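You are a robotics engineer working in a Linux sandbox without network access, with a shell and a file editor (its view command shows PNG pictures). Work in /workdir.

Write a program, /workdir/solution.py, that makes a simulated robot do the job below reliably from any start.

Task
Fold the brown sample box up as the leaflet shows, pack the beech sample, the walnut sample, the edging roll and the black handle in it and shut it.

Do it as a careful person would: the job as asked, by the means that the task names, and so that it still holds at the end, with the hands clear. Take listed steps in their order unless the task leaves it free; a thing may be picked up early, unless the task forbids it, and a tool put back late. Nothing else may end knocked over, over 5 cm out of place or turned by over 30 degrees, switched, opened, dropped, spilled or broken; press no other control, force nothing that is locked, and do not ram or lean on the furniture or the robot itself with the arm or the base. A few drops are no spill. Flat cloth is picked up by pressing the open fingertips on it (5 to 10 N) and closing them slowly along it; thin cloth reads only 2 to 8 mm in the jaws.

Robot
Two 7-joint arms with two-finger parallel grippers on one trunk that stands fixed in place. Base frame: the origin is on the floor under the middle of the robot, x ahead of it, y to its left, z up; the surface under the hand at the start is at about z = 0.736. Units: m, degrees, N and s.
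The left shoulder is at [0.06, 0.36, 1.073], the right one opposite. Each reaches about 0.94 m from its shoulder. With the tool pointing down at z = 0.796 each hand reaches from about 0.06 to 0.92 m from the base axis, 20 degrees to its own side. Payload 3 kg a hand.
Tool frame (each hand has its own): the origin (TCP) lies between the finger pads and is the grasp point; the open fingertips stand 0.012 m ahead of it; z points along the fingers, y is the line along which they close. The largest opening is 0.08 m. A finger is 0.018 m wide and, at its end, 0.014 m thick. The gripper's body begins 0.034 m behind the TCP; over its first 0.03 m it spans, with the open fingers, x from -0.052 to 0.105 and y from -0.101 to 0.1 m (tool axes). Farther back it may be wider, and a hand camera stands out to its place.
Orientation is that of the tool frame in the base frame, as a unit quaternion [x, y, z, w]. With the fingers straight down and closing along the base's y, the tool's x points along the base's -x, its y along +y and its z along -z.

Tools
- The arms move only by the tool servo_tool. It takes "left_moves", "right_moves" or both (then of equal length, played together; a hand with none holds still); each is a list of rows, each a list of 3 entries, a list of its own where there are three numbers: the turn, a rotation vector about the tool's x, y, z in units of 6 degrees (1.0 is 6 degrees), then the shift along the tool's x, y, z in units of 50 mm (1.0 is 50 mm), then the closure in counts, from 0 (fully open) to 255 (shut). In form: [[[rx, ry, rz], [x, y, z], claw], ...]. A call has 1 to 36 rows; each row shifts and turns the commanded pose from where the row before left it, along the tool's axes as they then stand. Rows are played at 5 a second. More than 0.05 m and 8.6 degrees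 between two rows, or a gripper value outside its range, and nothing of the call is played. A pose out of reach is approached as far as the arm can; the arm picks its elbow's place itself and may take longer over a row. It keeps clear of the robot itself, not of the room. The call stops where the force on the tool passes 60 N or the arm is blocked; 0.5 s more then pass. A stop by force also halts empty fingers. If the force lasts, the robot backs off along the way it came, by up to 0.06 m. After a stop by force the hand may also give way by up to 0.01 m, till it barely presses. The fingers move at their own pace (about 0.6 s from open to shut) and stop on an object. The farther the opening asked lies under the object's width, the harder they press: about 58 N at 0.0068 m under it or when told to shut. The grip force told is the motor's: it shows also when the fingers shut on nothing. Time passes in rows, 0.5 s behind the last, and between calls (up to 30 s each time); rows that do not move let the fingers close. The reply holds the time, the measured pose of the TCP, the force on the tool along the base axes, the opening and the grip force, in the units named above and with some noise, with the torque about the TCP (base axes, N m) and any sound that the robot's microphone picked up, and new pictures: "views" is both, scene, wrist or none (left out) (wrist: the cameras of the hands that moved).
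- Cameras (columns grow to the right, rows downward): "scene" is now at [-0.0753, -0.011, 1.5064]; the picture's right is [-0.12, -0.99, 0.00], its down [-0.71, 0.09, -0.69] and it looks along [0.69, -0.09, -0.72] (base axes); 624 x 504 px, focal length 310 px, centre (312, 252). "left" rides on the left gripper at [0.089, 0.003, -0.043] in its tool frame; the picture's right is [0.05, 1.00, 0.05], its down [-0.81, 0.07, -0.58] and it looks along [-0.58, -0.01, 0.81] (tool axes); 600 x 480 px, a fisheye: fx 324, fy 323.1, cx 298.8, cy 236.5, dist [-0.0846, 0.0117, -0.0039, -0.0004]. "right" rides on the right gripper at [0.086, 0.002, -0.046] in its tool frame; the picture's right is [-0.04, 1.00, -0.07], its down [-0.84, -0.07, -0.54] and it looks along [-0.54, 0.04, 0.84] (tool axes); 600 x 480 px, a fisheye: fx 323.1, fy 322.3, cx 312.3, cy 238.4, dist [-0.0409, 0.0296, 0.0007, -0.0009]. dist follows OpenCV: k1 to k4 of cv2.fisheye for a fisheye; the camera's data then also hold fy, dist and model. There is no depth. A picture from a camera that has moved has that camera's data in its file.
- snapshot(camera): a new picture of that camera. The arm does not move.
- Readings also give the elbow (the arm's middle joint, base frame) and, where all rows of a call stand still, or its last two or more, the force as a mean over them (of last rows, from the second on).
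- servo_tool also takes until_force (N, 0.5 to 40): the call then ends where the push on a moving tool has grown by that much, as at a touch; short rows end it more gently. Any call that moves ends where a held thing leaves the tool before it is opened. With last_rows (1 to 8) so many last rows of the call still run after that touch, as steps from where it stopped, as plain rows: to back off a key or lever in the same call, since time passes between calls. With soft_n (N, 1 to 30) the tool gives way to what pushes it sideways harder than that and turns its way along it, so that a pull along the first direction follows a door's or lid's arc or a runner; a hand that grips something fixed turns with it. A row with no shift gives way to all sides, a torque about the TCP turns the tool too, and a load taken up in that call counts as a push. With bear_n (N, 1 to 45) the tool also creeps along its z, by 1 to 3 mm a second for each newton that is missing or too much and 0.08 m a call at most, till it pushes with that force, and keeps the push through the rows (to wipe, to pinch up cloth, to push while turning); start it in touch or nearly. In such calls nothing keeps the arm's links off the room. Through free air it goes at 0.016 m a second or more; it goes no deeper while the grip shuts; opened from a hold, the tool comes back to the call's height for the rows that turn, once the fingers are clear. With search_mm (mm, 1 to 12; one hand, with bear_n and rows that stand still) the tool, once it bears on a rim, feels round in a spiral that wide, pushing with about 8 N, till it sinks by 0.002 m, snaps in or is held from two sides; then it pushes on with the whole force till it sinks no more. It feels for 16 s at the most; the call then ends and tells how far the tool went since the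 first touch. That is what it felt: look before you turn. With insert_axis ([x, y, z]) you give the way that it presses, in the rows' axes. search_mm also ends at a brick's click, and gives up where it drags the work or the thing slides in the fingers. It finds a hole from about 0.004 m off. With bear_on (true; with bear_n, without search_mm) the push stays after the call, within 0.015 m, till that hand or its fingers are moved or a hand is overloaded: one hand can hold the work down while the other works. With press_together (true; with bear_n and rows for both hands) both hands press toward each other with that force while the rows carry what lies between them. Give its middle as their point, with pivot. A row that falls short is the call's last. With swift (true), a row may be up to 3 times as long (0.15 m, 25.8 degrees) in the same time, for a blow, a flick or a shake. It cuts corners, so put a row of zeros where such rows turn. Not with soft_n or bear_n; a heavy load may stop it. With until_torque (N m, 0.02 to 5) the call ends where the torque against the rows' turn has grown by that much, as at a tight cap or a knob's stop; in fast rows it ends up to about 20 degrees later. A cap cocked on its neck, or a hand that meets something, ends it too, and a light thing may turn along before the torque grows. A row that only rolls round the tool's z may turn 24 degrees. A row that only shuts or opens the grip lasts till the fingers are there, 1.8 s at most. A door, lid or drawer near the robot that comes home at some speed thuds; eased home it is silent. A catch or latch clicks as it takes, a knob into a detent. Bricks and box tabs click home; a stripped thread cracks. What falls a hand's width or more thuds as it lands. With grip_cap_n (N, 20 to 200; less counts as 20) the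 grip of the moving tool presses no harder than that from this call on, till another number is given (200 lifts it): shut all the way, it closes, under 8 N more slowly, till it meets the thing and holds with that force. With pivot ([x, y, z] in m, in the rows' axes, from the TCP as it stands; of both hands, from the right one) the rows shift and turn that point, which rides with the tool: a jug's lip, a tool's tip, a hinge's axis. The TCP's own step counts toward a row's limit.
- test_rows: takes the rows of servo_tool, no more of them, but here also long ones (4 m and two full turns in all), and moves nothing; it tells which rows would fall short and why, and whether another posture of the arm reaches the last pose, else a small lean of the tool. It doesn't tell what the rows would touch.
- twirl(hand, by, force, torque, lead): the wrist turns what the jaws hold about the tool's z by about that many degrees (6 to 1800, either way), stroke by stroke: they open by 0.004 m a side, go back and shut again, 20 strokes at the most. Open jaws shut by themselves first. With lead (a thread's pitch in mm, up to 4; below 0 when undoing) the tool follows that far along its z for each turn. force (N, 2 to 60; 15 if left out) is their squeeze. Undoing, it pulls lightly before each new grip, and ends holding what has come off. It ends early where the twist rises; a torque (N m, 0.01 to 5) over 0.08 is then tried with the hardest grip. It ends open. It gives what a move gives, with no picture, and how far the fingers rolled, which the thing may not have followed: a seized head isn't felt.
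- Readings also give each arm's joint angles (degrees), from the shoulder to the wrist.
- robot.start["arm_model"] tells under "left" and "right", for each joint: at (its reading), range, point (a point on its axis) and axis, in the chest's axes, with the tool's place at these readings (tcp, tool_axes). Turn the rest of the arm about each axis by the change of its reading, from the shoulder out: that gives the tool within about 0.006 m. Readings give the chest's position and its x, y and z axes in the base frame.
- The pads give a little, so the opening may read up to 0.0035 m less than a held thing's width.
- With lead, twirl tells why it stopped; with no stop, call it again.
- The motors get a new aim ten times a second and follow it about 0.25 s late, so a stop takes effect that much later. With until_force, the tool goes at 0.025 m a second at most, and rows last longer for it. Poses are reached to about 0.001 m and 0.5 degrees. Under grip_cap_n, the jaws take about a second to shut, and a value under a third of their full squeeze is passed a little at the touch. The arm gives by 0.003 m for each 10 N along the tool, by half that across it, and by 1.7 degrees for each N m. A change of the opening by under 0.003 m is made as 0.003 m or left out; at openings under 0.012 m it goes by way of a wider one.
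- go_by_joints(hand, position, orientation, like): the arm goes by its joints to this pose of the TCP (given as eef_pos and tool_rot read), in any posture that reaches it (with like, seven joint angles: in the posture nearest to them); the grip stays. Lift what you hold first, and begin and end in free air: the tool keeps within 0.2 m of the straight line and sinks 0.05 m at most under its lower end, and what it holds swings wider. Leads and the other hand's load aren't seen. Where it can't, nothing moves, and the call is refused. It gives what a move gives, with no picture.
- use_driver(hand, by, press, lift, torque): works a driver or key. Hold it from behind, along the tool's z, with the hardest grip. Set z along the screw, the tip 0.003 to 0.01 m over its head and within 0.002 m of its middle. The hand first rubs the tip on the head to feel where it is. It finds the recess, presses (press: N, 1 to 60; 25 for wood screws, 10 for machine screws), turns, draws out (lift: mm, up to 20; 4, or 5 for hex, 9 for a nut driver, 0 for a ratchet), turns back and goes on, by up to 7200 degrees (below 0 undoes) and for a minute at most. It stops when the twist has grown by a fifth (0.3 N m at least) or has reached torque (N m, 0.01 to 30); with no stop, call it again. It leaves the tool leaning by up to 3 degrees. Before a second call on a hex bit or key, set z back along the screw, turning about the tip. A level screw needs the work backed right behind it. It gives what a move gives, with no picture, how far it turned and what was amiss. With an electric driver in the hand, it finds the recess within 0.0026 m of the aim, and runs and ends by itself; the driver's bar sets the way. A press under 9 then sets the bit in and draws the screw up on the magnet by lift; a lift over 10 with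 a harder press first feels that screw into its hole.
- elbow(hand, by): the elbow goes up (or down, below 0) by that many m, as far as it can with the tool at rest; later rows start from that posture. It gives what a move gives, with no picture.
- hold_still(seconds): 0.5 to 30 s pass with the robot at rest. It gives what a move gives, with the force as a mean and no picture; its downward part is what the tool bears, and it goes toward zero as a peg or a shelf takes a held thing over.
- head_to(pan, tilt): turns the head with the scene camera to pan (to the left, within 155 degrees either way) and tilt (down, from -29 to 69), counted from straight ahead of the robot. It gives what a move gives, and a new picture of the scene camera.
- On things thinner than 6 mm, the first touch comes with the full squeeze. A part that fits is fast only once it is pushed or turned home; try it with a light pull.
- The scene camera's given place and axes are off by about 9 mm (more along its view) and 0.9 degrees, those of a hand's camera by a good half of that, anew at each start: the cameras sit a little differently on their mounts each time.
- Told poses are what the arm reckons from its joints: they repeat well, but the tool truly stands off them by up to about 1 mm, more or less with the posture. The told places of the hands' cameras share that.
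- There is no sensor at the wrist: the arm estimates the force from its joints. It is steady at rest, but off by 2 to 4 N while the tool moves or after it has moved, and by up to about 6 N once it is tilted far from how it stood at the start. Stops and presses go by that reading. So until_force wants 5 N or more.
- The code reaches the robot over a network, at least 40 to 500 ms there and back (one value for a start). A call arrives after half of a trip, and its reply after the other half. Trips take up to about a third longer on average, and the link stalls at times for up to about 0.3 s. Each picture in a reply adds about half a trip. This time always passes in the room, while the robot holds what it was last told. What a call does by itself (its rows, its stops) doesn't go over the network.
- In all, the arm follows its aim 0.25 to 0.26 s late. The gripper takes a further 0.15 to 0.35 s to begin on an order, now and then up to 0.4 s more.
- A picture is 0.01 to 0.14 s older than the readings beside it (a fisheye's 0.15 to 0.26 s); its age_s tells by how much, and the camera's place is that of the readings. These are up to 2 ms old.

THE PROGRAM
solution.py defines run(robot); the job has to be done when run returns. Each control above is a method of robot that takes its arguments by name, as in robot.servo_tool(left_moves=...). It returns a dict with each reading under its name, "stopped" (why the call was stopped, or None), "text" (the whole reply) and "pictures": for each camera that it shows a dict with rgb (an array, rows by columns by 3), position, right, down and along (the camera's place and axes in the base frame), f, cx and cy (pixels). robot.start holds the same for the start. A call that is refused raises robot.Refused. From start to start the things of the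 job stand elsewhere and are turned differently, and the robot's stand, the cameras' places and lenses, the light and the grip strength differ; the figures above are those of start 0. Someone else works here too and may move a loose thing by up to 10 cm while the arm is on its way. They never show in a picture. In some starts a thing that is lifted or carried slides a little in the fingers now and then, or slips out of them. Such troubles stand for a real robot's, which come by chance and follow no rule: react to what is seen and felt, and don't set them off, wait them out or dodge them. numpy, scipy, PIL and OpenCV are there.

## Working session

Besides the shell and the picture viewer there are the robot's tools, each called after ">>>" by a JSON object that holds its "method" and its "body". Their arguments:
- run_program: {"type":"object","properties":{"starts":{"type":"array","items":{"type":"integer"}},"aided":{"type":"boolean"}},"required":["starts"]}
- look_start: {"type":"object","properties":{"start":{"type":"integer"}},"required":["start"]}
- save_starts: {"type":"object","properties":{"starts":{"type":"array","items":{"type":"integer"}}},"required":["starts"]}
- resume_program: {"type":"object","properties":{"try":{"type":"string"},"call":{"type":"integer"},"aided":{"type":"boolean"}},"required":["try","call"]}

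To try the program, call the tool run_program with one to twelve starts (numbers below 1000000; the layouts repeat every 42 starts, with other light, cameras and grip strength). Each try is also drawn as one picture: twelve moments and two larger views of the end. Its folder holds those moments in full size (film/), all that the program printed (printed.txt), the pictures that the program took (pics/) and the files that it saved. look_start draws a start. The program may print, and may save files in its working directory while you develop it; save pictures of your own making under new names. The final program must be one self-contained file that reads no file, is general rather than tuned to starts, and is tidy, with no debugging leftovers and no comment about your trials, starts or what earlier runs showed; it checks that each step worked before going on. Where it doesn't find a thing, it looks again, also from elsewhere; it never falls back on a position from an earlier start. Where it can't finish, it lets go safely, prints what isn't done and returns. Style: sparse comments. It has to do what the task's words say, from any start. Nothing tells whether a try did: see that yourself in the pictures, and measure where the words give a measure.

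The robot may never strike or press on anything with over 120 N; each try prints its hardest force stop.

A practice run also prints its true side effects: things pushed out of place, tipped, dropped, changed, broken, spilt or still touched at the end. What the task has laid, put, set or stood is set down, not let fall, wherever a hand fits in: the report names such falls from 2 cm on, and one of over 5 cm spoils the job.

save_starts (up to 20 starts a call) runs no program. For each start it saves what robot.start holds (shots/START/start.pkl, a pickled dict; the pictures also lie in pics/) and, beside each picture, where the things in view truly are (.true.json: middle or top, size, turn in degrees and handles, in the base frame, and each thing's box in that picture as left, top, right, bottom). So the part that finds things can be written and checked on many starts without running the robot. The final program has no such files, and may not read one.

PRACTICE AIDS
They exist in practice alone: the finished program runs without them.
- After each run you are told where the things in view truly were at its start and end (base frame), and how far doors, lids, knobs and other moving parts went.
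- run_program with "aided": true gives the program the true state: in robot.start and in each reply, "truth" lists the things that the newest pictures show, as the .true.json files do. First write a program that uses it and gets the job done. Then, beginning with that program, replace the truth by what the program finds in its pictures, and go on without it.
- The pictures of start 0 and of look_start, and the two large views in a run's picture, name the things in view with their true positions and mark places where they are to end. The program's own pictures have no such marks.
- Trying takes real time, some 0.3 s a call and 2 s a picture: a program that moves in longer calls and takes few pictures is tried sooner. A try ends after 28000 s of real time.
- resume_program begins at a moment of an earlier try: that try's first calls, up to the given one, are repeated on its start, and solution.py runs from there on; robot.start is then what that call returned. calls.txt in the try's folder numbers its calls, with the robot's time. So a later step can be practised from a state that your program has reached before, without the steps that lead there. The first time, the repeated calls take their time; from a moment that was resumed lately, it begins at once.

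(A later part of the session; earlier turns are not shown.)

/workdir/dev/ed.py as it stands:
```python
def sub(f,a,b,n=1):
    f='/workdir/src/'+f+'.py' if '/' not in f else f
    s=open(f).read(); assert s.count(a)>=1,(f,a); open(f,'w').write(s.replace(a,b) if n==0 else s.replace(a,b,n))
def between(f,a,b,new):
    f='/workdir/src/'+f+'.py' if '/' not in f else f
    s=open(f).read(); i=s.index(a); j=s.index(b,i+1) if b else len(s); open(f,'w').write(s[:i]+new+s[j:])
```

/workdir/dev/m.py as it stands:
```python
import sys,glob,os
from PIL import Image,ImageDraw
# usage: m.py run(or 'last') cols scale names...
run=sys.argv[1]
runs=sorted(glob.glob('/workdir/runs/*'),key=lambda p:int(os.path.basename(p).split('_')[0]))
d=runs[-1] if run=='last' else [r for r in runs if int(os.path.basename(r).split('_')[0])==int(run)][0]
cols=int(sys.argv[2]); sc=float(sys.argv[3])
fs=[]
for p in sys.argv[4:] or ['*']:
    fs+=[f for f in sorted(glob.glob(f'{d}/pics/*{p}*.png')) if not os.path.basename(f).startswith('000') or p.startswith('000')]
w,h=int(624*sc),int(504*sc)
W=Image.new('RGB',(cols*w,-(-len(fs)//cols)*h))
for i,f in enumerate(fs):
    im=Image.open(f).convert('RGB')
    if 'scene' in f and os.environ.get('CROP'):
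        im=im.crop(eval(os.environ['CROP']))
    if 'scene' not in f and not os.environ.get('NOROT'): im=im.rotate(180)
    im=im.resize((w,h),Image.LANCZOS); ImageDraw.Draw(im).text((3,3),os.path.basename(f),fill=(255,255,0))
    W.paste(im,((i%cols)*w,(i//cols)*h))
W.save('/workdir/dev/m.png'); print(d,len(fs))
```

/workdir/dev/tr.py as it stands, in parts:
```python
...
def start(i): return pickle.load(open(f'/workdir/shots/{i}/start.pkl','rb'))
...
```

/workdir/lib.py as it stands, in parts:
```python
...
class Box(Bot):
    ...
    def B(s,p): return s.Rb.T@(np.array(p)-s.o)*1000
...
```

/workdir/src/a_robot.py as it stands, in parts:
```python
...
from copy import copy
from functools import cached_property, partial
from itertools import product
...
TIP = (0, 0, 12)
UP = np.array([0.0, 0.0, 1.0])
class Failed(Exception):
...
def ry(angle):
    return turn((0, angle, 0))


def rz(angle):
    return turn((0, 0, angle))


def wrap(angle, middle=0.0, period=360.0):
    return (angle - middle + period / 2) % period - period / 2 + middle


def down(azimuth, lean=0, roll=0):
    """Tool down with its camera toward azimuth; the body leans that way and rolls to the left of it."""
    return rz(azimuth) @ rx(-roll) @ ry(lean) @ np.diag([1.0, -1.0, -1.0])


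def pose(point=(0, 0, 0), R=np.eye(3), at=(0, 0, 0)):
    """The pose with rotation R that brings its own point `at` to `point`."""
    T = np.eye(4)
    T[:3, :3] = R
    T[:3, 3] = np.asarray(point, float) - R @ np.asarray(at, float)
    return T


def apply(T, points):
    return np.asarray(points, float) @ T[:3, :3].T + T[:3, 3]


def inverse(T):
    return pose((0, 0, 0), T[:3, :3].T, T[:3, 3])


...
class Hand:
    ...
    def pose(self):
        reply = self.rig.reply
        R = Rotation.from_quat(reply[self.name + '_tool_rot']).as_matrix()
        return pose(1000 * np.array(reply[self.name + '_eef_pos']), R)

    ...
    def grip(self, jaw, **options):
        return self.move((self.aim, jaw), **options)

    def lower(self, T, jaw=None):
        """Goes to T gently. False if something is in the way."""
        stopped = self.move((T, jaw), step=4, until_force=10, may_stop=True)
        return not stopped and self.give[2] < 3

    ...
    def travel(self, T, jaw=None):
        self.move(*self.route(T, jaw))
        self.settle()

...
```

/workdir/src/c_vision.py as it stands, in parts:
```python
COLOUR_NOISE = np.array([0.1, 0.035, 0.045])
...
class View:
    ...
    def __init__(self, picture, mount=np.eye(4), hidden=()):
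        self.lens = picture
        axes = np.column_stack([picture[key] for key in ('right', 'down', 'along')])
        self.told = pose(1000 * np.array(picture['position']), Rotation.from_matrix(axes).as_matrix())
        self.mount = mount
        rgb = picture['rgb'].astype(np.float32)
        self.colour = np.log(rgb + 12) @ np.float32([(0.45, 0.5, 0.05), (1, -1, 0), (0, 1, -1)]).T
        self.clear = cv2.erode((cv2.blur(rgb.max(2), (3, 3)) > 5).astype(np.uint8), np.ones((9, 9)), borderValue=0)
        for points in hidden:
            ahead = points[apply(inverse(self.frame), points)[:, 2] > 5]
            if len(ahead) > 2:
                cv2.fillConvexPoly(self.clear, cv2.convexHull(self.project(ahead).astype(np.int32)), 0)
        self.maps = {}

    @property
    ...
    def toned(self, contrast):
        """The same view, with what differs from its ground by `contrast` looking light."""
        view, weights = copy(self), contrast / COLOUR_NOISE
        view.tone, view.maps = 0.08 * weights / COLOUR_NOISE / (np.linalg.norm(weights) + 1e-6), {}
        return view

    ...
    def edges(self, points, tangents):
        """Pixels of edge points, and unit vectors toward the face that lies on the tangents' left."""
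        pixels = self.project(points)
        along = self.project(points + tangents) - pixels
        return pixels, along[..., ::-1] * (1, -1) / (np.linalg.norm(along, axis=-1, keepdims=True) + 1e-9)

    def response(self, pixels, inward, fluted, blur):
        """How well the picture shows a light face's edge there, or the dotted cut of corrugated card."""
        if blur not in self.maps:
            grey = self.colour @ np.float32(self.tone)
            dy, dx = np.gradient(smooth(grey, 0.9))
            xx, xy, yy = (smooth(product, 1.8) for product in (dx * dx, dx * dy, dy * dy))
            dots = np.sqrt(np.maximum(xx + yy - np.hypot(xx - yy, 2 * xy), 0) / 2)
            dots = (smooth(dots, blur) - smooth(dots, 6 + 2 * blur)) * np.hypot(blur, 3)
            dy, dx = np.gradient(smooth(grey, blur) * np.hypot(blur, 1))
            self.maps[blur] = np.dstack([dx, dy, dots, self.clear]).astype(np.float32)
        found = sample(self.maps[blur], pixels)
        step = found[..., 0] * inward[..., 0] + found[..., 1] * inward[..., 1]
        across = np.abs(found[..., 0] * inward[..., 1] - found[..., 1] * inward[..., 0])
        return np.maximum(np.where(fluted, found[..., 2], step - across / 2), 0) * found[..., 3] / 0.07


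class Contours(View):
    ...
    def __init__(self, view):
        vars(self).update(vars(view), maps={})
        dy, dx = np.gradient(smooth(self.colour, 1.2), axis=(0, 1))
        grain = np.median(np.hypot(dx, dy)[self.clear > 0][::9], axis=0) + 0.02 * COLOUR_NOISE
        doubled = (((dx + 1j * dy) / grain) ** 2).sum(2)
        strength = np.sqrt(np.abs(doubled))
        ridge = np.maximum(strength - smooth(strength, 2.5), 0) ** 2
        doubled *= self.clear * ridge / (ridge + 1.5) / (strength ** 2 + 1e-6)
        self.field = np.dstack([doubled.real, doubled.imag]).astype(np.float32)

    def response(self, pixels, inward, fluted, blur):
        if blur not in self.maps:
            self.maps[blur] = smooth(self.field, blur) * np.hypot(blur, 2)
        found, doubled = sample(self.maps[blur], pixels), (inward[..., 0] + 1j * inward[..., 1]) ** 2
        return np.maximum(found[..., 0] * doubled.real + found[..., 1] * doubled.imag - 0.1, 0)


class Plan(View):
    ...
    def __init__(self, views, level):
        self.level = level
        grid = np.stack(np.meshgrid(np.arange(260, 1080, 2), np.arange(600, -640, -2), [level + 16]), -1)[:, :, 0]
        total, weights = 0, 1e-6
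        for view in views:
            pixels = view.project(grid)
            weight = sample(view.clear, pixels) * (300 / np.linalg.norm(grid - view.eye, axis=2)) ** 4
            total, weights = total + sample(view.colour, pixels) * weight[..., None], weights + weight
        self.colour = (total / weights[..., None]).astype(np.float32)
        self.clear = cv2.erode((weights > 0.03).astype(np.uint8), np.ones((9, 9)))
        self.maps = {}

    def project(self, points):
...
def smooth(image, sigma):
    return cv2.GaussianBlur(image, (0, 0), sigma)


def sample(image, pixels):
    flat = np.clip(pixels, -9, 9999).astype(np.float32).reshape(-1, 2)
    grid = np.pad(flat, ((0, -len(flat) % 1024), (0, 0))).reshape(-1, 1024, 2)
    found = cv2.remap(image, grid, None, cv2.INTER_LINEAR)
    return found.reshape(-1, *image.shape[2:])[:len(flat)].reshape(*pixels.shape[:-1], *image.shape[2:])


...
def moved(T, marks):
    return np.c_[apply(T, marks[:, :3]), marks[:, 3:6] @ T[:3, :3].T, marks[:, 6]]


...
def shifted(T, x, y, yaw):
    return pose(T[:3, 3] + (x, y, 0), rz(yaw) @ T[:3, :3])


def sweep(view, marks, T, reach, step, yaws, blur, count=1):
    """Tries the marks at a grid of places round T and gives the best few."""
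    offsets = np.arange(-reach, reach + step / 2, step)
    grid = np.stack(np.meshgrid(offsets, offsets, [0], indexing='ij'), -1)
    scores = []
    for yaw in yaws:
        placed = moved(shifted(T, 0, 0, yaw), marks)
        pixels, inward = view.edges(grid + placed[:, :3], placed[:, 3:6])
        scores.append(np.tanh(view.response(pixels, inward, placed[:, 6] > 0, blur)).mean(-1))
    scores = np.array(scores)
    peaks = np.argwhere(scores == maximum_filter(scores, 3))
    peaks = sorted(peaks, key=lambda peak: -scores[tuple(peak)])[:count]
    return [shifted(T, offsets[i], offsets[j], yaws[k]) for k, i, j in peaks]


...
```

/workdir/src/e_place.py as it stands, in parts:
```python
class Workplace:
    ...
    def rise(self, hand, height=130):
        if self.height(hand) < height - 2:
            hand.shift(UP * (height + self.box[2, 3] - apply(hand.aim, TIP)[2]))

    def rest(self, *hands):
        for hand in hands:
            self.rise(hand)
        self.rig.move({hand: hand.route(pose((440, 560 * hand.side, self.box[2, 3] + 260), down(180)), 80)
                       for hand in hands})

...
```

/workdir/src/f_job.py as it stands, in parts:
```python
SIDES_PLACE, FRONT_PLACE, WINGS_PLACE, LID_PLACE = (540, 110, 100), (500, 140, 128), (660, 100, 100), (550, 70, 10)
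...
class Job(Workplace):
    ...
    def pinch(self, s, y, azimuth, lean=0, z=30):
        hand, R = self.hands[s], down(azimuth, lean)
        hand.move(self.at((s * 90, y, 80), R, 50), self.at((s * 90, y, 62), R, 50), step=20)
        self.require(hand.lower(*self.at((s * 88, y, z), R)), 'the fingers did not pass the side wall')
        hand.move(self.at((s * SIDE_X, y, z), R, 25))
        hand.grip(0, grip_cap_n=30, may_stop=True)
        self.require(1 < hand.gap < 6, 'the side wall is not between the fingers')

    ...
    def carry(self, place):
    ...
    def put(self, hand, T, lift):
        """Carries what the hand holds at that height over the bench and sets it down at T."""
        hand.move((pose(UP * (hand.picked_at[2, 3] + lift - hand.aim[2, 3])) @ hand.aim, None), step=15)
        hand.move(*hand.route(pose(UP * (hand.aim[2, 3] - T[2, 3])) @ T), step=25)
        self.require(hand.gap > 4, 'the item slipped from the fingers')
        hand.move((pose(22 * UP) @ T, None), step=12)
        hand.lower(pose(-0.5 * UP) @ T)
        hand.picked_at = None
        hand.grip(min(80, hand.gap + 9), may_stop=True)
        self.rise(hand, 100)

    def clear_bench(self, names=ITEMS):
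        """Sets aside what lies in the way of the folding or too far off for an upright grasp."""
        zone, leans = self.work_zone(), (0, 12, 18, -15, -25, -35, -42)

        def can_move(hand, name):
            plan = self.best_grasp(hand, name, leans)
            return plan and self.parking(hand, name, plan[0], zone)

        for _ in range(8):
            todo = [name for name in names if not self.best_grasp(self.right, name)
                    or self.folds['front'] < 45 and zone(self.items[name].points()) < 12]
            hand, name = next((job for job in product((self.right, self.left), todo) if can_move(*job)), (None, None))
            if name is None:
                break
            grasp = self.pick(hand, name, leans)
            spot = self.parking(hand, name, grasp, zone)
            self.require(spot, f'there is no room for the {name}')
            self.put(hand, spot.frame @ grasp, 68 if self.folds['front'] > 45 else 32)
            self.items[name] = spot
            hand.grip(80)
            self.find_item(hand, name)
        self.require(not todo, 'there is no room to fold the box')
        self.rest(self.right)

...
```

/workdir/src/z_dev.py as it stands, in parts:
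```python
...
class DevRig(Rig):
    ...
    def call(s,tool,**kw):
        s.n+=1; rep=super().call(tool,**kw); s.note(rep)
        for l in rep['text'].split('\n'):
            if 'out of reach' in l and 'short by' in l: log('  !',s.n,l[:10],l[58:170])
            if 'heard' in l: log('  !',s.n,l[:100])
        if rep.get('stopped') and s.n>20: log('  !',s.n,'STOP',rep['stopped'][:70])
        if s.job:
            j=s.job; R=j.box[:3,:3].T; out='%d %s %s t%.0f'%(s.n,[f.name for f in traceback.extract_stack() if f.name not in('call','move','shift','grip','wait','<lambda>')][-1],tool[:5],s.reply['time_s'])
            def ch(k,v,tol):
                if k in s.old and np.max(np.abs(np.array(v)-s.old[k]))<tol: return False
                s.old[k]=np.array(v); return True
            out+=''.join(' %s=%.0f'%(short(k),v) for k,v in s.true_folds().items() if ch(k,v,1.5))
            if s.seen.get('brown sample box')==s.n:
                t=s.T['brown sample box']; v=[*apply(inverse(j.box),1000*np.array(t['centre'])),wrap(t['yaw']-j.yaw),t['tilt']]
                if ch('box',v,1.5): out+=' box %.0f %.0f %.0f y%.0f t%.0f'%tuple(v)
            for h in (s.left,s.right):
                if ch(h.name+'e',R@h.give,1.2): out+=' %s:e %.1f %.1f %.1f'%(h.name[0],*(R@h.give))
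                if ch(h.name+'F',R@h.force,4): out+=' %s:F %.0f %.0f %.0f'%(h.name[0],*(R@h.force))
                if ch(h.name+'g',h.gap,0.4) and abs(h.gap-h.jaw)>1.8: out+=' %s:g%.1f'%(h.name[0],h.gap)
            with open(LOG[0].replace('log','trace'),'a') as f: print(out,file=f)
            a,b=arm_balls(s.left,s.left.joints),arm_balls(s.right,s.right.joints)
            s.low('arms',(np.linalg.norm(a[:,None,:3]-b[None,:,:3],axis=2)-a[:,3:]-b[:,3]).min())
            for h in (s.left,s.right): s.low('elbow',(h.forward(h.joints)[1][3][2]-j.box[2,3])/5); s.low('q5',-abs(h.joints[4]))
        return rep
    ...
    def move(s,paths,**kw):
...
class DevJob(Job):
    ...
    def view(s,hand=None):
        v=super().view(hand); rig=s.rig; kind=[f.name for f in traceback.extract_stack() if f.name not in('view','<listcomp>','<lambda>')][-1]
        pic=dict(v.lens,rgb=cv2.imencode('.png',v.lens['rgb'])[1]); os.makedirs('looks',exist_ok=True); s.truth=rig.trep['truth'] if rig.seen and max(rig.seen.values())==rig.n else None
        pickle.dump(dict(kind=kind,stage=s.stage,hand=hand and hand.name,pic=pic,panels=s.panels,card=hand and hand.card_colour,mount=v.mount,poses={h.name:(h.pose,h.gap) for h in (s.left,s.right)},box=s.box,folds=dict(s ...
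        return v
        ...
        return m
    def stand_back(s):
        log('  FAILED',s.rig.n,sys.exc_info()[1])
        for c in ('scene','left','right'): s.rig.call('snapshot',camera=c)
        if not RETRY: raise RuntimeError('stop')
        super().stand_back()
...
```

```bash
cd /workdir; cat > dev/x_cling2.py <<'E'
def run(robot):
    j=Job(robot); rig=j.rig; h=j.right
    def log(*a):
        with open('log.txt','a') as f: print(*a,file=f)
    def tr(n):
        t=[t for t in rig.reply.get('truth') or [] if t['name']==n] or [t for t in rig.call('snapshot',camera='right')['truth'] if t['name']==n]
        return t[0]
    T0={t['name']:t for t in robot.start['truth']}; z=1000*T0['brown sample box']['foot_top_z'][0]; j.box=pose((0,0,z)); j.rest(j.left)
    rng=np.random.default_rng(int(z*100)); m=0
    for n,N in (('walnut sample',90),('edging roll',90),('beech sample',50),('black handle',50)):
        t=T0[n]; log('#',n,t['size']); half=6 if 'handle' in n else 9
        for k in range(N):
            hh=.72*half; press=rng.choice([-1.5,1,4]); skew=rng.choice([0,2.5]); off=rng.choice([0,3])
            c=1000*np.array(t['centre']); az=wrap(t['yaw']+90,200,180)
            T=pose((c[0],c[1],z+hh),down(az+skew),TIP)@pose((0,off,0))
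            if k==0: h.travel(pose(80*UP)@T,70); rig.call('snapshot',camera='right')
            h.move((pose(20*UP)@T,70),(pose(20*UP)@T,70),(T,70),step=10,may_stop=True); h.grip(0,grip_cap_n=30,may_stop=True); g=h.gap
            T=pose((*(np.array(T0[n]['centre'][:2])*1000+rng.uniform(-8,8,2)),z+hh),down(wrap(T0[n]['yaw']+90,200,180)),TIP)
            if h.move((pose(12*UP)@T,None),(pose(-press*UP)@T,None),step=8,may_stop=True): h.grip(70); t=tr(n); continue
            h.grip(h.gap+9,may_stop=True); U=pose(17*UP)@T; h.move((U,None),may_stop=True); t=tr(n)
            up=lambda:1000*tr(n)['centre'][2]-z-half>6
            stuck=up(); out=' y%.0f'%apply(inverse(h.pose),1000*np.array(t['centre']))[1]
            while up() and len(out)<90:
                m+=1; kind=('none','press','lean','squeeze')[m%4]; p=apply(T,TIP)
                h.grip(0,may_stop=True); out+=' g%.0f'%h.gap; h.move((pose((-6 if kind=='squeeze' else 1)*UP)@T,None),step=5,may_stop=True); h.grip(g+9,may_stop=True)
                if kind=='press': h.move((pose((1.5-hh)*UP)@T,None),step=2,may_stop=True)
                if kind=='lean': h.move((pose(p,T[:3,:3]@ry(10),TIP),None),(T,None),swing=4,may_stop=True)
                h.move((U,None),may_stop=True); out+=' %s:%s'%(kind,'no' if up() else 'ok')
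            t=tr(n); log(n[:2],k,skew,off,press,'%.1f'%g,'%.0f'%rig.reply['time_s'],int(stuck),out)
        j.rise(h)
E
dev/x < dev/x_cling2.py
```

```text
(no output)
```

>>> {"method": "run_program", "body": {"starts": [100,96], "aided": true}}

```text
start 100: the program ran to its end; ended at 2485 s after 1504 calls; force stops 1, the hardest at 60 N; side effects: none; picture: runs/064_start100/film.png
truly, at the start (base frame, m): brown sample box middle [0.492, 0.124, 0.749], turned 27.0 degrees; beech sample middle [0.697, 0.025, 0.756], turned 32.0 degrees; brown sample box inside top [0.491, 0.125, 0.75], turned 27.0 degrees; walnut sample middle [0.664, -0.277, 0.756], turned -54.0 degrees; edging roll middle [0.606, -0.137, 0.757], turned -47.0 degrees; black handle middle [0.756, -0.198, 0.753], turned 3.0 degrees; aerial coupler middle [0.573, -0.556, 0.766], turned -84.0 degrees; brown sample box right side middle [0.591, 0.174, 0.749], turned to 0.0 degrees (shut 90.0, open 0.0); large grommet cover middle [0.644, -0.56, 0.765], turned -84.0 degrees; brown sample box right back ear middle [0.542, 0.268, 0.749], turned to 0.0 degrees (shut 90.0, open 0.0); leaflet middle [0.873, 0.24, 0.88], turned -78.0 degrees; brown sample box right front ear middle [0.64, 0.079, 0.749], turned to -0.0 degrees (shut 90.0, open 0.0); large grommet middle [0.728, -0.551, 0.762], turned -84.0 degrees; brown sample box back wall middle [0.443, 0.218, 0.749], turned to -0.0 degrees (shut 90.0, open 0.0); brown sample box right lid wing middle [0.485, 0.357, 0.749], turned to 0.0 degrees (shut 90.0, open 0.0); brown sample box front wall middle [0.54, 0.029, 0.749], turned to -0.0 degrees (shut 90.0, open 0.0)
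truly, at the end (base frame, m): brown sample box middle [0.492, 0.124, 0.749], turned 27.0 degrees; beech sample middle [0.699, 0.022, 0.756], turned 32.0 degrees; brown sample box inside top [0.491, 0.125, 0.75], turned 27.0 degrees; walnut sample middle [0.658, -0.272, 0.756], turned -56.0 degrees; edging roll middle [0.613, -0.136, 0.757], turned -50.0 degrees; black handle middle [0.756, -0.195, 0.753], turned 3.0 degrees; brown sample box inner wall middle [0.566, -0.02, 0.749], turned to 0.0 degrees (shut 90.0, open 0.0); brown sample box lid flap middle [0.353, 0.394, 0.749], turned to 0.0 degrees (shut 90.0, open 0.0); brown sample box wall top middle [0.553, 0.004, 0.749], turned to -0.0 degrees (shut 90.0, open 0.0); brown sample box right lid wing middle [0.485, 0.357, 0.749], turned to 0.0 degrees (shut 90.0, open 0.0); brown sample box right front ear middle [0.64, 0.079, 0.749], turned to -0.0 degrees (shut 90.0, open 0.0); brown sample box front wall middle [0.54, 0.029, 0.749], turned to -0.0 degrees (shut 90.0, open 0.0); brown sample box lid middle [0.397, 0.308, 0.749], turned to 0.0 degrees (shut 90.0, open 0.0); large grommet middle [0.728, -0.551, 0.762], turned -84.0 degrees; brown sample box left front ear middle [0.442, -0.023, 0.749], turned to -0.0 degrees (shut 90.0, open 0.0); brown sample box right back ear middle [0.542, 0.268, 0.749], turned to 0.0 degrees (shut 90.0, open 0.0)
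truly, parts that move: brown sample box right side turns from 90 (shut) to 0 (open) degrees: 0 at the start, 0 to 0 on the way, 0 at the end; brown sample box right back ear turns from 90 (shut) to 0 (open) degrees: 0 at the start, 0 to 0 on the way, 0 at the end; brown sample box right front ear turns from 90 (shut) to 0 (open) degrees: -0 at the start, -0 to -0 on the way, -0 at the end; brown sample box back wall turns from 90 (shut) to 0 (open) degrees: -0 at the start, -0 to -0 on the way, -0 at the end; brown sample box right lid wing turns from 90 (shut) to 0 (open) degrees: 0 at the start, 0 to 0 on the way, 0 at the end; brown sample box front wall turns from 90 (shut) to 0 (open) degrees: -0 at the start, -0 to -0 on the way, -0 at the end; brown sample box lid flap turns from 90 (shut) to 0 (open) degrees: 0 at the start, 0 to 0 on the way, 0 at the end; brown sample box lid turns from 90 (shut) to 0 (open) degrees: 0 at the start, 0 to 0 on the way, 0 at the end

start 96: the program ran to its end; ended at 2086 s after 1413 calls; force stops 2, the hardest at 60 N; side effects: none; picture: runs/064_start96/film.png
truly, at the start (base frame, m): brown sample box middle [0.607, 0.144, 0.739], turned 42.0 degrees; beech sample middle [0.77, -0.007, 0.747], turned 13.0 degrees; brown sample box inside top [0.606, 0.146, 0.74], turned 42.0 degrees; walnut sample middle [0.608, -0.181, 0.747], turned -31.0 degrees; edging roll middle [0.564, -0.061, 0.747], turned 0.0 degrees; black handle middle [0.77, -0.16, 0.743], turned -38.0 degrees; brown sample box right back ear middle [0.617, 0.297, 0.739], turned to 0.0 degrees (shut 90.0, open 0.0); brown sample box right lid wing middle [0.539, 0.368, 0.739], turned to 0.0 degrees (shut 90.0, open 0.0);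 brown sample box right side middle [0.689, 0.219, 0.739], turned to 0.0 degrees (shut 90.0, open 0.0); brown sample box back wall middle [0.535, 0.223, 0.739], turned to -0.0 degrees (shut 90.0, open 0.0); brown sample box lid middle [0.467, 0.297, 0.739], turned to 0.0 degrees (shut 90.0, open 0.0); brown sample box right front ear middle [0.761, 0.14, 0.739], turned to -0.0 degrees (shut 90.0, open 0.0); brown sample box left back ear middle [0.454, 0.147, 0.739], turned to 0.0 degrees (shut 90.0, open 0.0); brown sample box lid flap middle [0.402, 0.368, 0.739], turned to 0.0 degrees (shut 90.0, open 0.0); brown sample box left lid wing middle [0.39, 0.231, 0.739], turned to 0.0 degrees (shut 90.0, open 0.0); brown sample box front wall middle [0.679, 0.066, 0.739], turned to -0.0 degrees (shut 90.0, open 0.0)
truly, at the end (base frame, m): brown sample box middle [0.605, 0.146, 0.739], turned 43.0 degrees; beech sample middle [0.764, -0.012, 0.747], turned 13.0 degrees; brown sample box inside top [0.604, 0.147, 0.74], turned 43.0 degrees; walnut sample middle [0.614, -0.178, 0.747], turned -33.0 degrees; edging roll middle [0.568, -0.057, 0.747], turned -2.0 degrees; black handle middle [0.765, -0.151, 0.743], turned -38.0 degrees; brown sample box inner wall middle [0.715, 0.027, 0.739], turned to 0.0 degrees (shut 90.0, open 0.0); brown sample box wall top middle [0.696, 0.047, 0.739], turned to -0.0 degrees (shut 90.0, open 0.0); brown sample box left front ear middle [0.596, -0.008, 0.739], turned to 0.0 degrees (shut 90.0, open 0.0); brown sample box front wall middle [0.677, 0.068, 0.739], turned to 0.0 degrees (shut 90.0, open 0.0); brown sample box lid flap middle [0.4, 0.37, 0.739], turned to 0.0 degrees (shut 90.0, open 0.0); brown sample box right front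 ear middle [0.76, 0.142, 0.739], turned to 0.0 degrees (shut 90.0, open 0.0); brown sample box right lid wing middle [0.537, 0.369, 0.739], turned to 0.0 degrees (shut 90.0, open 0.0); brown sample box left side middle [0.523, 0.071, 0.739], turned to -0.0 degrees (shut 90.0, open 0.0); brown sample box lid middle [0.465, 0.299, 0.739], turned to 0.0 degrees (shut 90.0, open 0.0); large grommet middle [0.705, -0.508, 0.752], turned -91.0 degrees
truly, parts that move: brown sample box right back ear turns from 90 (shut) to 0 (open) degrees: 0 at the start, 0 to 0 on the way, 0 at the end; brown sample box right lid wing turns from 90 (shut) to 0 (open) degrees: 0 at the start, 0 to 0 on the way, 0 at the end; brown sample box right side turns from 90 (shut) to 0 (open) degrees: 0 at the start, 0 to 0 on the way, 0 at the end; brown sample box back wall turns from 90 (shut) to 0 (open) degrees: -0 at the start, -0 to -0 on the way, -0 at the end; brown sample box lid turns from 90 (shut) to 0 (open) degrees: 0 at the start, 0 to 0 on the way, 0 at the end; brown sample box right front ear turns from 90 (shut) to 0 (open) degrees: -0 at the start, -0 to -0 on the way, 0 at the end; brown sample box left back ear turns from 90 (shut) to 0 (open) degrees: 0 at the start, 0 to 0 on the way, 0 at the end; brown sample box lid flap turns from 90 (shut) to 0 (open) degrees: 0 at the start, 0 to 0 on the way, 0 at the end
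```

```bash
cd /workdir; for f in runs/064*/log.txt; do echo $f; wc -l < $f; awk '$1=="#" || $8==1' $f; done
```

```text
runs/064_start100/log.txt
282
# walnut sample [0.046, 0.061, 0.019]
wa 31 2.5 0 1.0 45.5 277 1  y-5 g0 press:ok
wa 33 0.0 3 -1.5 45.2 303 1  y-5 g0 lean:ok
wa 36 2.5 3 4.0 45.5 345 1  y4 g46 squeeze:no g45 none:no g45 press:ok
# edging roll [0.05, 0.05, 0.019]
ed 9 0.0 3 1.0 49.0 866 1  y-4 g49 lean:ok
ed 10 0.0 3 4.0 49.3 883 1  y-5 g0 squeeze:ok
ed 12 2.5 3 1.0 49.0 907 1  y4 g0 none:ok
ed 14 0.0 3 1.0 49.0 930 1  y-5 g49 press:ok
ed 24 0.0 3 1.0 49.0 1017 1  y-4 g0 lean:ok
ed 26 0.0 3 1.0 49.3 1039 1  y4 g49 squeeze:ok
ed 31 0.0 3 4.0 49.3 1084 1  y-5 g49 none:ok
ed 34 0.0 0 1.0 49.0 1114 1  y3 g49 press:ok
# beech sample [0.046, 0.061, 0.019]
be 4 0.0 3 -1.5 45.5 1602 1  y5 g46 lean:ok
# black handle [0.013, 0.084, 0.02]
bl 18 2.5 3 4.0 8.3 2164 1  y1 g8 squeeze:no g8 none:ok
bl 25 0.0 3 4.0 8.0 2238 1  y9 g8 press:ok
bl 28 2.5 0 1.0 8.0 2272 1  y9 g8 lean:ok
bl 31 0.0 0 4.0 8.0 2313 1  y1 g8 squeeze:no g8 none:ok
runs/064_start96/log.txt
282
# walnut sample [0.042, 0.057, 0.019]
# edging roll [0.047, 0.047, 0.02]
# beech sample [0.042, 0.057, 0.019]
# black handle [0.012, 0.08, 0.021]
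```

```bash
cd /workdir; python3 - <<'E'
import sys; sys.path.insert(0,'dev')
from ed import *
sub('a_robot',"import cached_property, partial","import cached_property, lru_cache, partial")
sub('c_vision',"astype(np.int32)), 0)\n        self.maps = {}\n","astype(np.int32)), 0)\n")
sub('c_vision',"view.tone, view.maps = 0.08 * weights / COLOUR_NOISE / (np.linalg.norm(weights) + 1e-6), {}","view.tone = 0.08 * weights / COLOUR_NOISE / (np.linalg.norm(weights) + 1e-6)")
between('c_vision',"    def response(self, pixels, inward, fluted, blur):","        step = found",'''    @lru_cache(maxsize=6)
    def edge_map(self, blur):
        grey = self.colour @ np.float32(self.tone)
        dy, dx = np.gradient(smooth(grey, 0.9))
        xx, xy, yy = (smooth(moment, 1.8) for moment in (dx * dx, dx * dy, dy * dy))
        dots = np.sqrt(np.maximum(xx + yy - np.hypot(xx - yy, 2 * xy), 0) / 2)
        dots = (smooth(dots, blur) - smooth(dots, 6 + 2 * blur)) * np.hypot(blur, 3)
        dy, dx = np.gradient(smooth(grey, blur) * np.hypot(blur, 1))
        return np.dstack([dx, dy, dots, self.clear]).astype(np.float32)

    def response(self, pixels, inward, fluted, blur):
        """How well the picture shows a light face's edge there, or the dotted cut of corrugated card."""
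        found = sample(self.edge_map(blur), pixels)
''')
sub('c_vision',"vars(self).update(vars(view), maps={})","vars(self).update(vars(view))")
between('c_vision',"    def response(self, pixels, inward, fluted, blur):\n        if blur not","        return np.maximum(found[..., 0] * doubled",'''    @lru_cache(maxsize=6)
    def edge_map(self, blur):
        return smooth(self.field, blur) * np.float32(np.hypot(blur, 2))

    def response(self, pixels, inward, fluted, blur):
        found, doubled = sample(self.edge_map(blur), pixels), (inward[..., 0] + 1j * inward[..., 1]) ** 2
''')
sub('c_vision',"np.ones((9, 9)))\n        self.maps = {}\n","np.ones((9, 9)))\n")
between('f_job',"        hand.lower(pose(-0.5 * UP) @ T)\n","    def clear_bench",'''        self.release(hand, T)
        self.rise(hand, 100)

    def release(self, hand, T):
        """Sets the item down, then shuts the jaws just above it: one that clings to a pad is felt and wiped off."""
        for wipe in (0, 3, 4, 4, 4, 4):
            hand.lower(pose(-0.5 * UP) @ T)
            hand.grip(min(80, hand.gap + 9), may_stop=True)
            clear = pose(18 * UP) @ hand.aim
            if wipe:
                hand.lower(pose(-wipe * UP) @ hand.aim)
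            hand.move((clear, None), (clear, None), step=9)
            hand.grip(0, may_stop=True)
            if hand.gap < 4:
                hand.picked_at = None
                return
        raise Failed('the item clings to the fingers')

''')
E
grep -n "maps" src/*.py; dev/build; python3 /tmp/m.py; dev/x <<'E'
import sys; sys.path.insert(0,'/workdir')
from lib import true_pose
def run(robot):
    j=Job(robot); rig=j.rig; h=j.right; j.rest(j.left)
    def log(*a):
        with open('log.txt','a') as f: print(*a,file=f)
    def tr(n='brown sample box'):
        t=[t for t in rig.reply.get('truth') or [] if t['name']==n] or [t for t in rig.call('snapshot',camera='right')['truth'] if t['name']==n]
        return t[0]
    z=1000*tr()['foot_top_z'][0]; rng=np.random.default_rng(0)
    for k in range(100):
        t=tr(); j.box=pose((*(1000*np.array(t['centre'][:2])),z),rz(t['yaw'])); B=j.box; off=rng.uniform(-3,3); j.box=B@pose((off,0,0))
        j.pinch(-1,rng.choice([0,-40,30]),270); j.carry(LID_PLACE); B=j.box; st=lambda:(apply(inverse(B),1000*np.array(tr()['centre'])).round(),tr()['tilt'])
        h.grip(50,may_stop=True); a=st(); j.rise(h,80); log(k,'%.1f'%off,*a[0],*st()[0],st()[1])
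E
```

```text
import 92 92
load 103 103
scene 152 128
cal 216 216
plan 221 221
beech sample 0.83 1.7s 279 246
walnut sample 0.78 1.6s 309 251
edging roll 0.91 0.4s 309 251
black handle 0.73 2.9s 330 241
```

>>> {"method": "resume_program", "body": {"try": "059_start100", "call": 410, "aided": true}}

```text
start 100: the program crashed; ended at 1468 s after 352 calls; force stops 0; side effects: none; picture: runs/065_start100/film.png
truly, at the start (base frame, m): brown sample box middle [0.492, 0.124, 0.749], turned 27.0 degrees; beech sample middle [0.697, 0.025, 0.756], turned 32.0 degrees; brown sample box inside top [0.491, 0.125, 0.75], turned 27.0 degrees; walnut sample middle [0.664, -0.277, 0.756], turned -54.0 degrees; edging roll middle [0.606, -0.137, 0.757], turned -47.0 degrees; black handle middle [0.756, -0.198, 0.753], turned 3.0 degrees; aerial coupler middle [0.573, -0.556, 0.766], turned -84.0 degrees; brown sample box right side middle [0.591, 0.174, 0.749], turned to 0.0 degrees (shut 90.0, open 0.0); large grommet cover middle [0.644, -0.56, 0.765], turned -84.0 degrees; brown sample box right back ear middle [0.542, 0.268, 0.749], turned to 0.0 degrees (shut 90.0, open 0.0); leaflet middle [0.873, 0.24, 0.88], turned -78.0 degrees; brown sample box right front ear middle [0.64, 0.079, 0.749], turned to -0.0 degrees (shut 90.0, open 0.0); large grommet middle [0.728, -0.551, 0.762], turned -84.0 degrees; brown sample box back wall middle [0.443, 0.218, 0.749], turned to -0.0 degrees (shut 90.0, open 0.0); brown sample box right lid wing middle [0.485, 0.357, 0.749], turned to 0.0 degrees (shut 90.0, open 0.0); brown sample box front wall middle [0.54, 0.029, 0.749], turned to -0.0 degrees (shut 90.0, open 0.0)
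truly, at the end (base frame, m): brown sample box middle [0.542, 0.068, 0.749], turned 10.0 degrees; beech sample middle [0.761, -0.081, 0.756], turned -45.0 degrees; brown sample box inside top [0.542, 0.07, 0.75], turned 10.0 degrees; walnut sample middle [0.664, -0.277, 0.756], turned -54.0 degrees; edging roll middle [0.606, -0.137, 0.757], turned -47.0 degrees; black handle middle [0.756, -0.198, 0.753], turned 3.0 degrees; brown sample box left side middle [0.457, 0.054, 0.773], turned to 90.0 degrees (shut 90.0, open 0.0); brown sample box left back ear middle [0.471, 0.135, 0.773], turned to 90.5 degrees (shut 90.0, open 0.0); brown sample box left front ear middle [0.498, -0.019, 0.773], turned to 89.6 degrees (shut 90.0, open 0.0); brown sample box back wall middle [0.525, 0.168, 0.763], turned to 35.0 degrees (shut 90.0, open 0.0); brown sample box inner wall middle [0.554, -0.006, 0.774], turned to 90.2 degrees (shut 90.0, open 0.0); brown sample box wall top middle [0.555, -0.009, 0.798], turned to 89.0 degrees (shut 90.0, open 0.0); brown sample box front wall middle [0.555, -0.013, 0.773], turned to 89.4 degrees (shut 90.0, open 0.0); brown sample box left lid wing middle [0.432, 0.23, 0.836], turned to 92.5 degrees (shut 90.0, open 0.0); brown sample box right back ear middle [0.587, 0.155, 0.773], turned to 89.9 degrees (shut 90.0, open 0.0); brown sample box lid middle [0.511, 0.251, 0.819], turned to -1.8 degrees (shut 90.0, open 0.0)
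truly, parts that move: brown sample box right side turns from 90 (shut) to 0 (open) degrees: 0 at the start, 0 to 154 on the way, 90 at the end; brown sample box right back ear turns from 90 (shut) to 0 (open) degrees: 0 at the start, -56.5 to 155.8 on the way, 89.9 at the end; brown sample box right front ear turns from 90 (shut) to 0 (open) degrees: -0 at the start, -56.5 to 150.2 on the way, 89.6 at the end; brown sample box back wall turns from 90 (shut) to 0 (open) degrees: -0 at the start, -2 to 90.5 on the way, 35 at the end; brown sample box right lid wing turns from 90 (shut) to 0 (open) degrees: 0 at the start, 0 to 157.5 on the way, 93.6 at the end; brown sample box front wall turns from 90 (shut) to 0 (open) degrees: -0 at the start, -1 to 90.8 on the way, 89.4 at the end; brown sample box lid flap turns from 90 (shut) to 0 (open) degrees: 0 at the start, 0 to 101.7 on the way, 59 at the end; brown sample box lid turns from 90 (shut) to 0 (open) degrees: 0 at the start, -2 to 13 on the way, -1.8 at the end
Traceback (most recent call last):
  File "solution.py", line 1570, in run
    j.pinch(-1,rng.choice([0,-40,30]),270); j.carry(LID_PLACE); B=j.box; st=lambda:(apply(inverse(B),1000*np.array(tr()['centre'])).round(),tr()['tilt'])
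    ~~~~~~~^^^^^^^^^^^^^^^^^^^^^^^^^^^^^^^
  File "solution.py", line 933, in pinch
    hand.move(self.at((s * 90, y, 80), R, 50), self.at((s * 90, y, 62), R, 50), step=20)
    ~~~~~~~~~^^^^^^^^^^^^^^^^^^^^^^^^^^^^^^^^^^^^^^^^^^^^^^^^^^^^^^^^^^^^^^^^^^^^^^^^^^^
  File "solution.py", line 151, in move
    return self.rig.move({self: path}, **options)
           ~~~~~~~~~~~~~^^^^^^^^^^^^^^^^^^^^^^^^^
  File "solution.py", line 239, in move
    raise Failed('a hand fell short of its aim')
<run_path>.Failed: a hand fell short of its aim
```

```bash
cd /workdir; f=runs/065*/log.txt; cat $f | wc -l; head -n 3 $f; awk '$3*$3>36 || $6*$6>36 || $8>3 || $9>1' $f
```

```text
50
0 0.8 1.0 -1.0 2.0 1.0 -1.0 2.0 0
1 -2.8 0.0 0.0 2.0 0.0 0.0 2.0 0
2 -2.9 0.0 1.0 2.0 0.0 1.0 2.0 0
40 -0.6 -7.0 0.0 2.0 -7.0 0.0 2.0 0
42 0.5 -7.0 0.0 2.0 -7.0 0.0 2.0 0
43 1.0 -7.0 0.0 2.0 -7.0 0.0 2.0 0
44 -1.8 -7.0 0.0 2.0 -7.0 0.0 2.0 0
45 -0.8 -8.0 1.0 2.0 -8.0 1.0 2.0 0
46 -2.4 -7.0 0.0 2.0 -7.0 0.0 2.0 0
47 2.6 -8.0 0.0 2.0 -8.0 0.0 2.0 0
48 -0.4 -8.0 0.0 2.0 -8.0 0.0 2.0 0
49 -0.0 -8.0 -1.0 2.0 -8.0 -1.0 2.0 0
```

```bash
cd /workdir; python3 - <<'E'
import sys; sys.path.insert(0,'dev')
from ed import *
between('c_vision',"    scores = []\n    for yaw in yaws:","    peaks = np.argwhere",'''    scores = []
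    for yaw, strip in product(yaws, np.array_split(grid, 1 + len(grid) // 30)):
        placed = moved(shifted(T, 0, 0, yaw), marks)
        pixels, inward = view.edges(strip + placed[:, :3], placed[:, 3:6])
        scores.append(np.tanh(view.response(pixels, inward, placed[:, 6] > 0, blur)).mean(-1))
    scores = np.concatenate(scores).reshape(-1, len(grid), len(grid))
''')
E
dev/build; python3 /tmp/m.py | tail -n 4; dev/t 59_112 345 354; grep -n "60 N" runs/057_start50/log.txt | cut -c1-60; n=$(grep "FAILED.*60 N" runs/057_start50/log.txt | awk '{print $2}'); dev/t 57_50 $((n-6)) $((n+1)); echo; dev/t 59_113 355 370
```

```text
beech sample 0.83 1.7s 247 248
walnut sample 0.78 1.6s 251 251
edging roll 0.91 0.4s 257 257
black handle 0.73 2.8s 264 258
345 touch box 1 -0 1 y0 t0
346 touch r:e -0.3 -0.8 2.4
347 hold ear-+=92 r:e -0.2 -1.4 12.8 r:F -2 7 27
348 hold side-=91 r:e -0.4 -3.2 15.4 r:F -3 5 33
349 travel
350 lever
351 lever l:e -0.1 -0.3 2.8 l:F 3 2 7
352 lever l:e 0.1 0.8 0.4 l:F 0 3 1
353 lever ear-+=90 l:e 1.4 -0.0 1.2 r:F -1 -1 3
354 stand_back snaps t706 l:e 0.0 0.0 0.0
14:  FAILED 380 a move was stopped: stopped in row 4 (left h
374 hold side-=92 box 0 -2 1 y-0 t0 r:e 0.9 -2.6 14.3 r:F -1 7 30
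375 hold r:e 0.5 -4.6 15.6
376 travel
377 lever
378 lever l:e -0.5 -0.5 1.5 l:F 1 0 5
379 lever
380 lever l:e 3.4 -0.1 1.4 r:F -0 1 3
381 stand_back snaps t750 l:e 0.0 0.0 0.0

355 lever l:e 0.5 0.3 0.4
356 lever l:e 2.0 0.2 1.0
357 lever l:e 4.1 0.1 0.9 l:F 13 0 6
358 lever wing+=43 l:F 10 1 -0
359 lever wing+=20 l:e -0.1 0.1 0.9 l:F 1 -1 -1
360 fold_over wing+=143 box 2 -1 1 y0 t0 l:F 6 -0 3
361 fold_over wing+=155
362 fold_over hold_ t874
363 fold_over wing+=92 l:F -0 -2 -1
364 fold_over l:e 1.1 -0.5 -0.1 r:F -3 -0 30
367 fold_wing l:e -0.1 0.3 0.8
368 rise r:e -0.7 -0.3 0.7 r:F 1 -2 -1
369 run hold_ t887
370 rise
```

```bash
cd /workdir; python3 - <<'E'
import sys; sys.path.insert(0,'dev')
from ed import *
sub('z_dev',"    def stand_back(s):","""    def release(s,hand,T):
        n=s.rig.n; super().release(hand,T)
        if s.rig.n-n>4: log('  !',n,'clung',s.rig.n-n)
    def stand_back(s):""")
sub('z_dev',"log('  !',s.n,'STOP',rep['stopped'][:70])","log('  !',s.n,'STOP',rep['stopped'][11:70].replace('the force on the tool changed by as muc','touch'))")
sub('z_dev',"if 'heard' in l: log","if 'heard' in l and 'click, click' not in l: log")
E
cat > dev/q <<'E'
#!/bin/bash
/workdir/dev/p $1 | sed -E 's/\[[0-9]+ c[0-9]+( (flap|wing.|lid)=[0-9\/]+)?\] //g; s/\[0 c4[0-9] z[^]]*\]\] //; s/a move was stopped: stopped in //; s/; the commanded pose.*//' | grep -v '^real' | cut -c1-200
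E
chmod +x dev/q; dev/build "RETRY=True"
```

```text
(no output)
```

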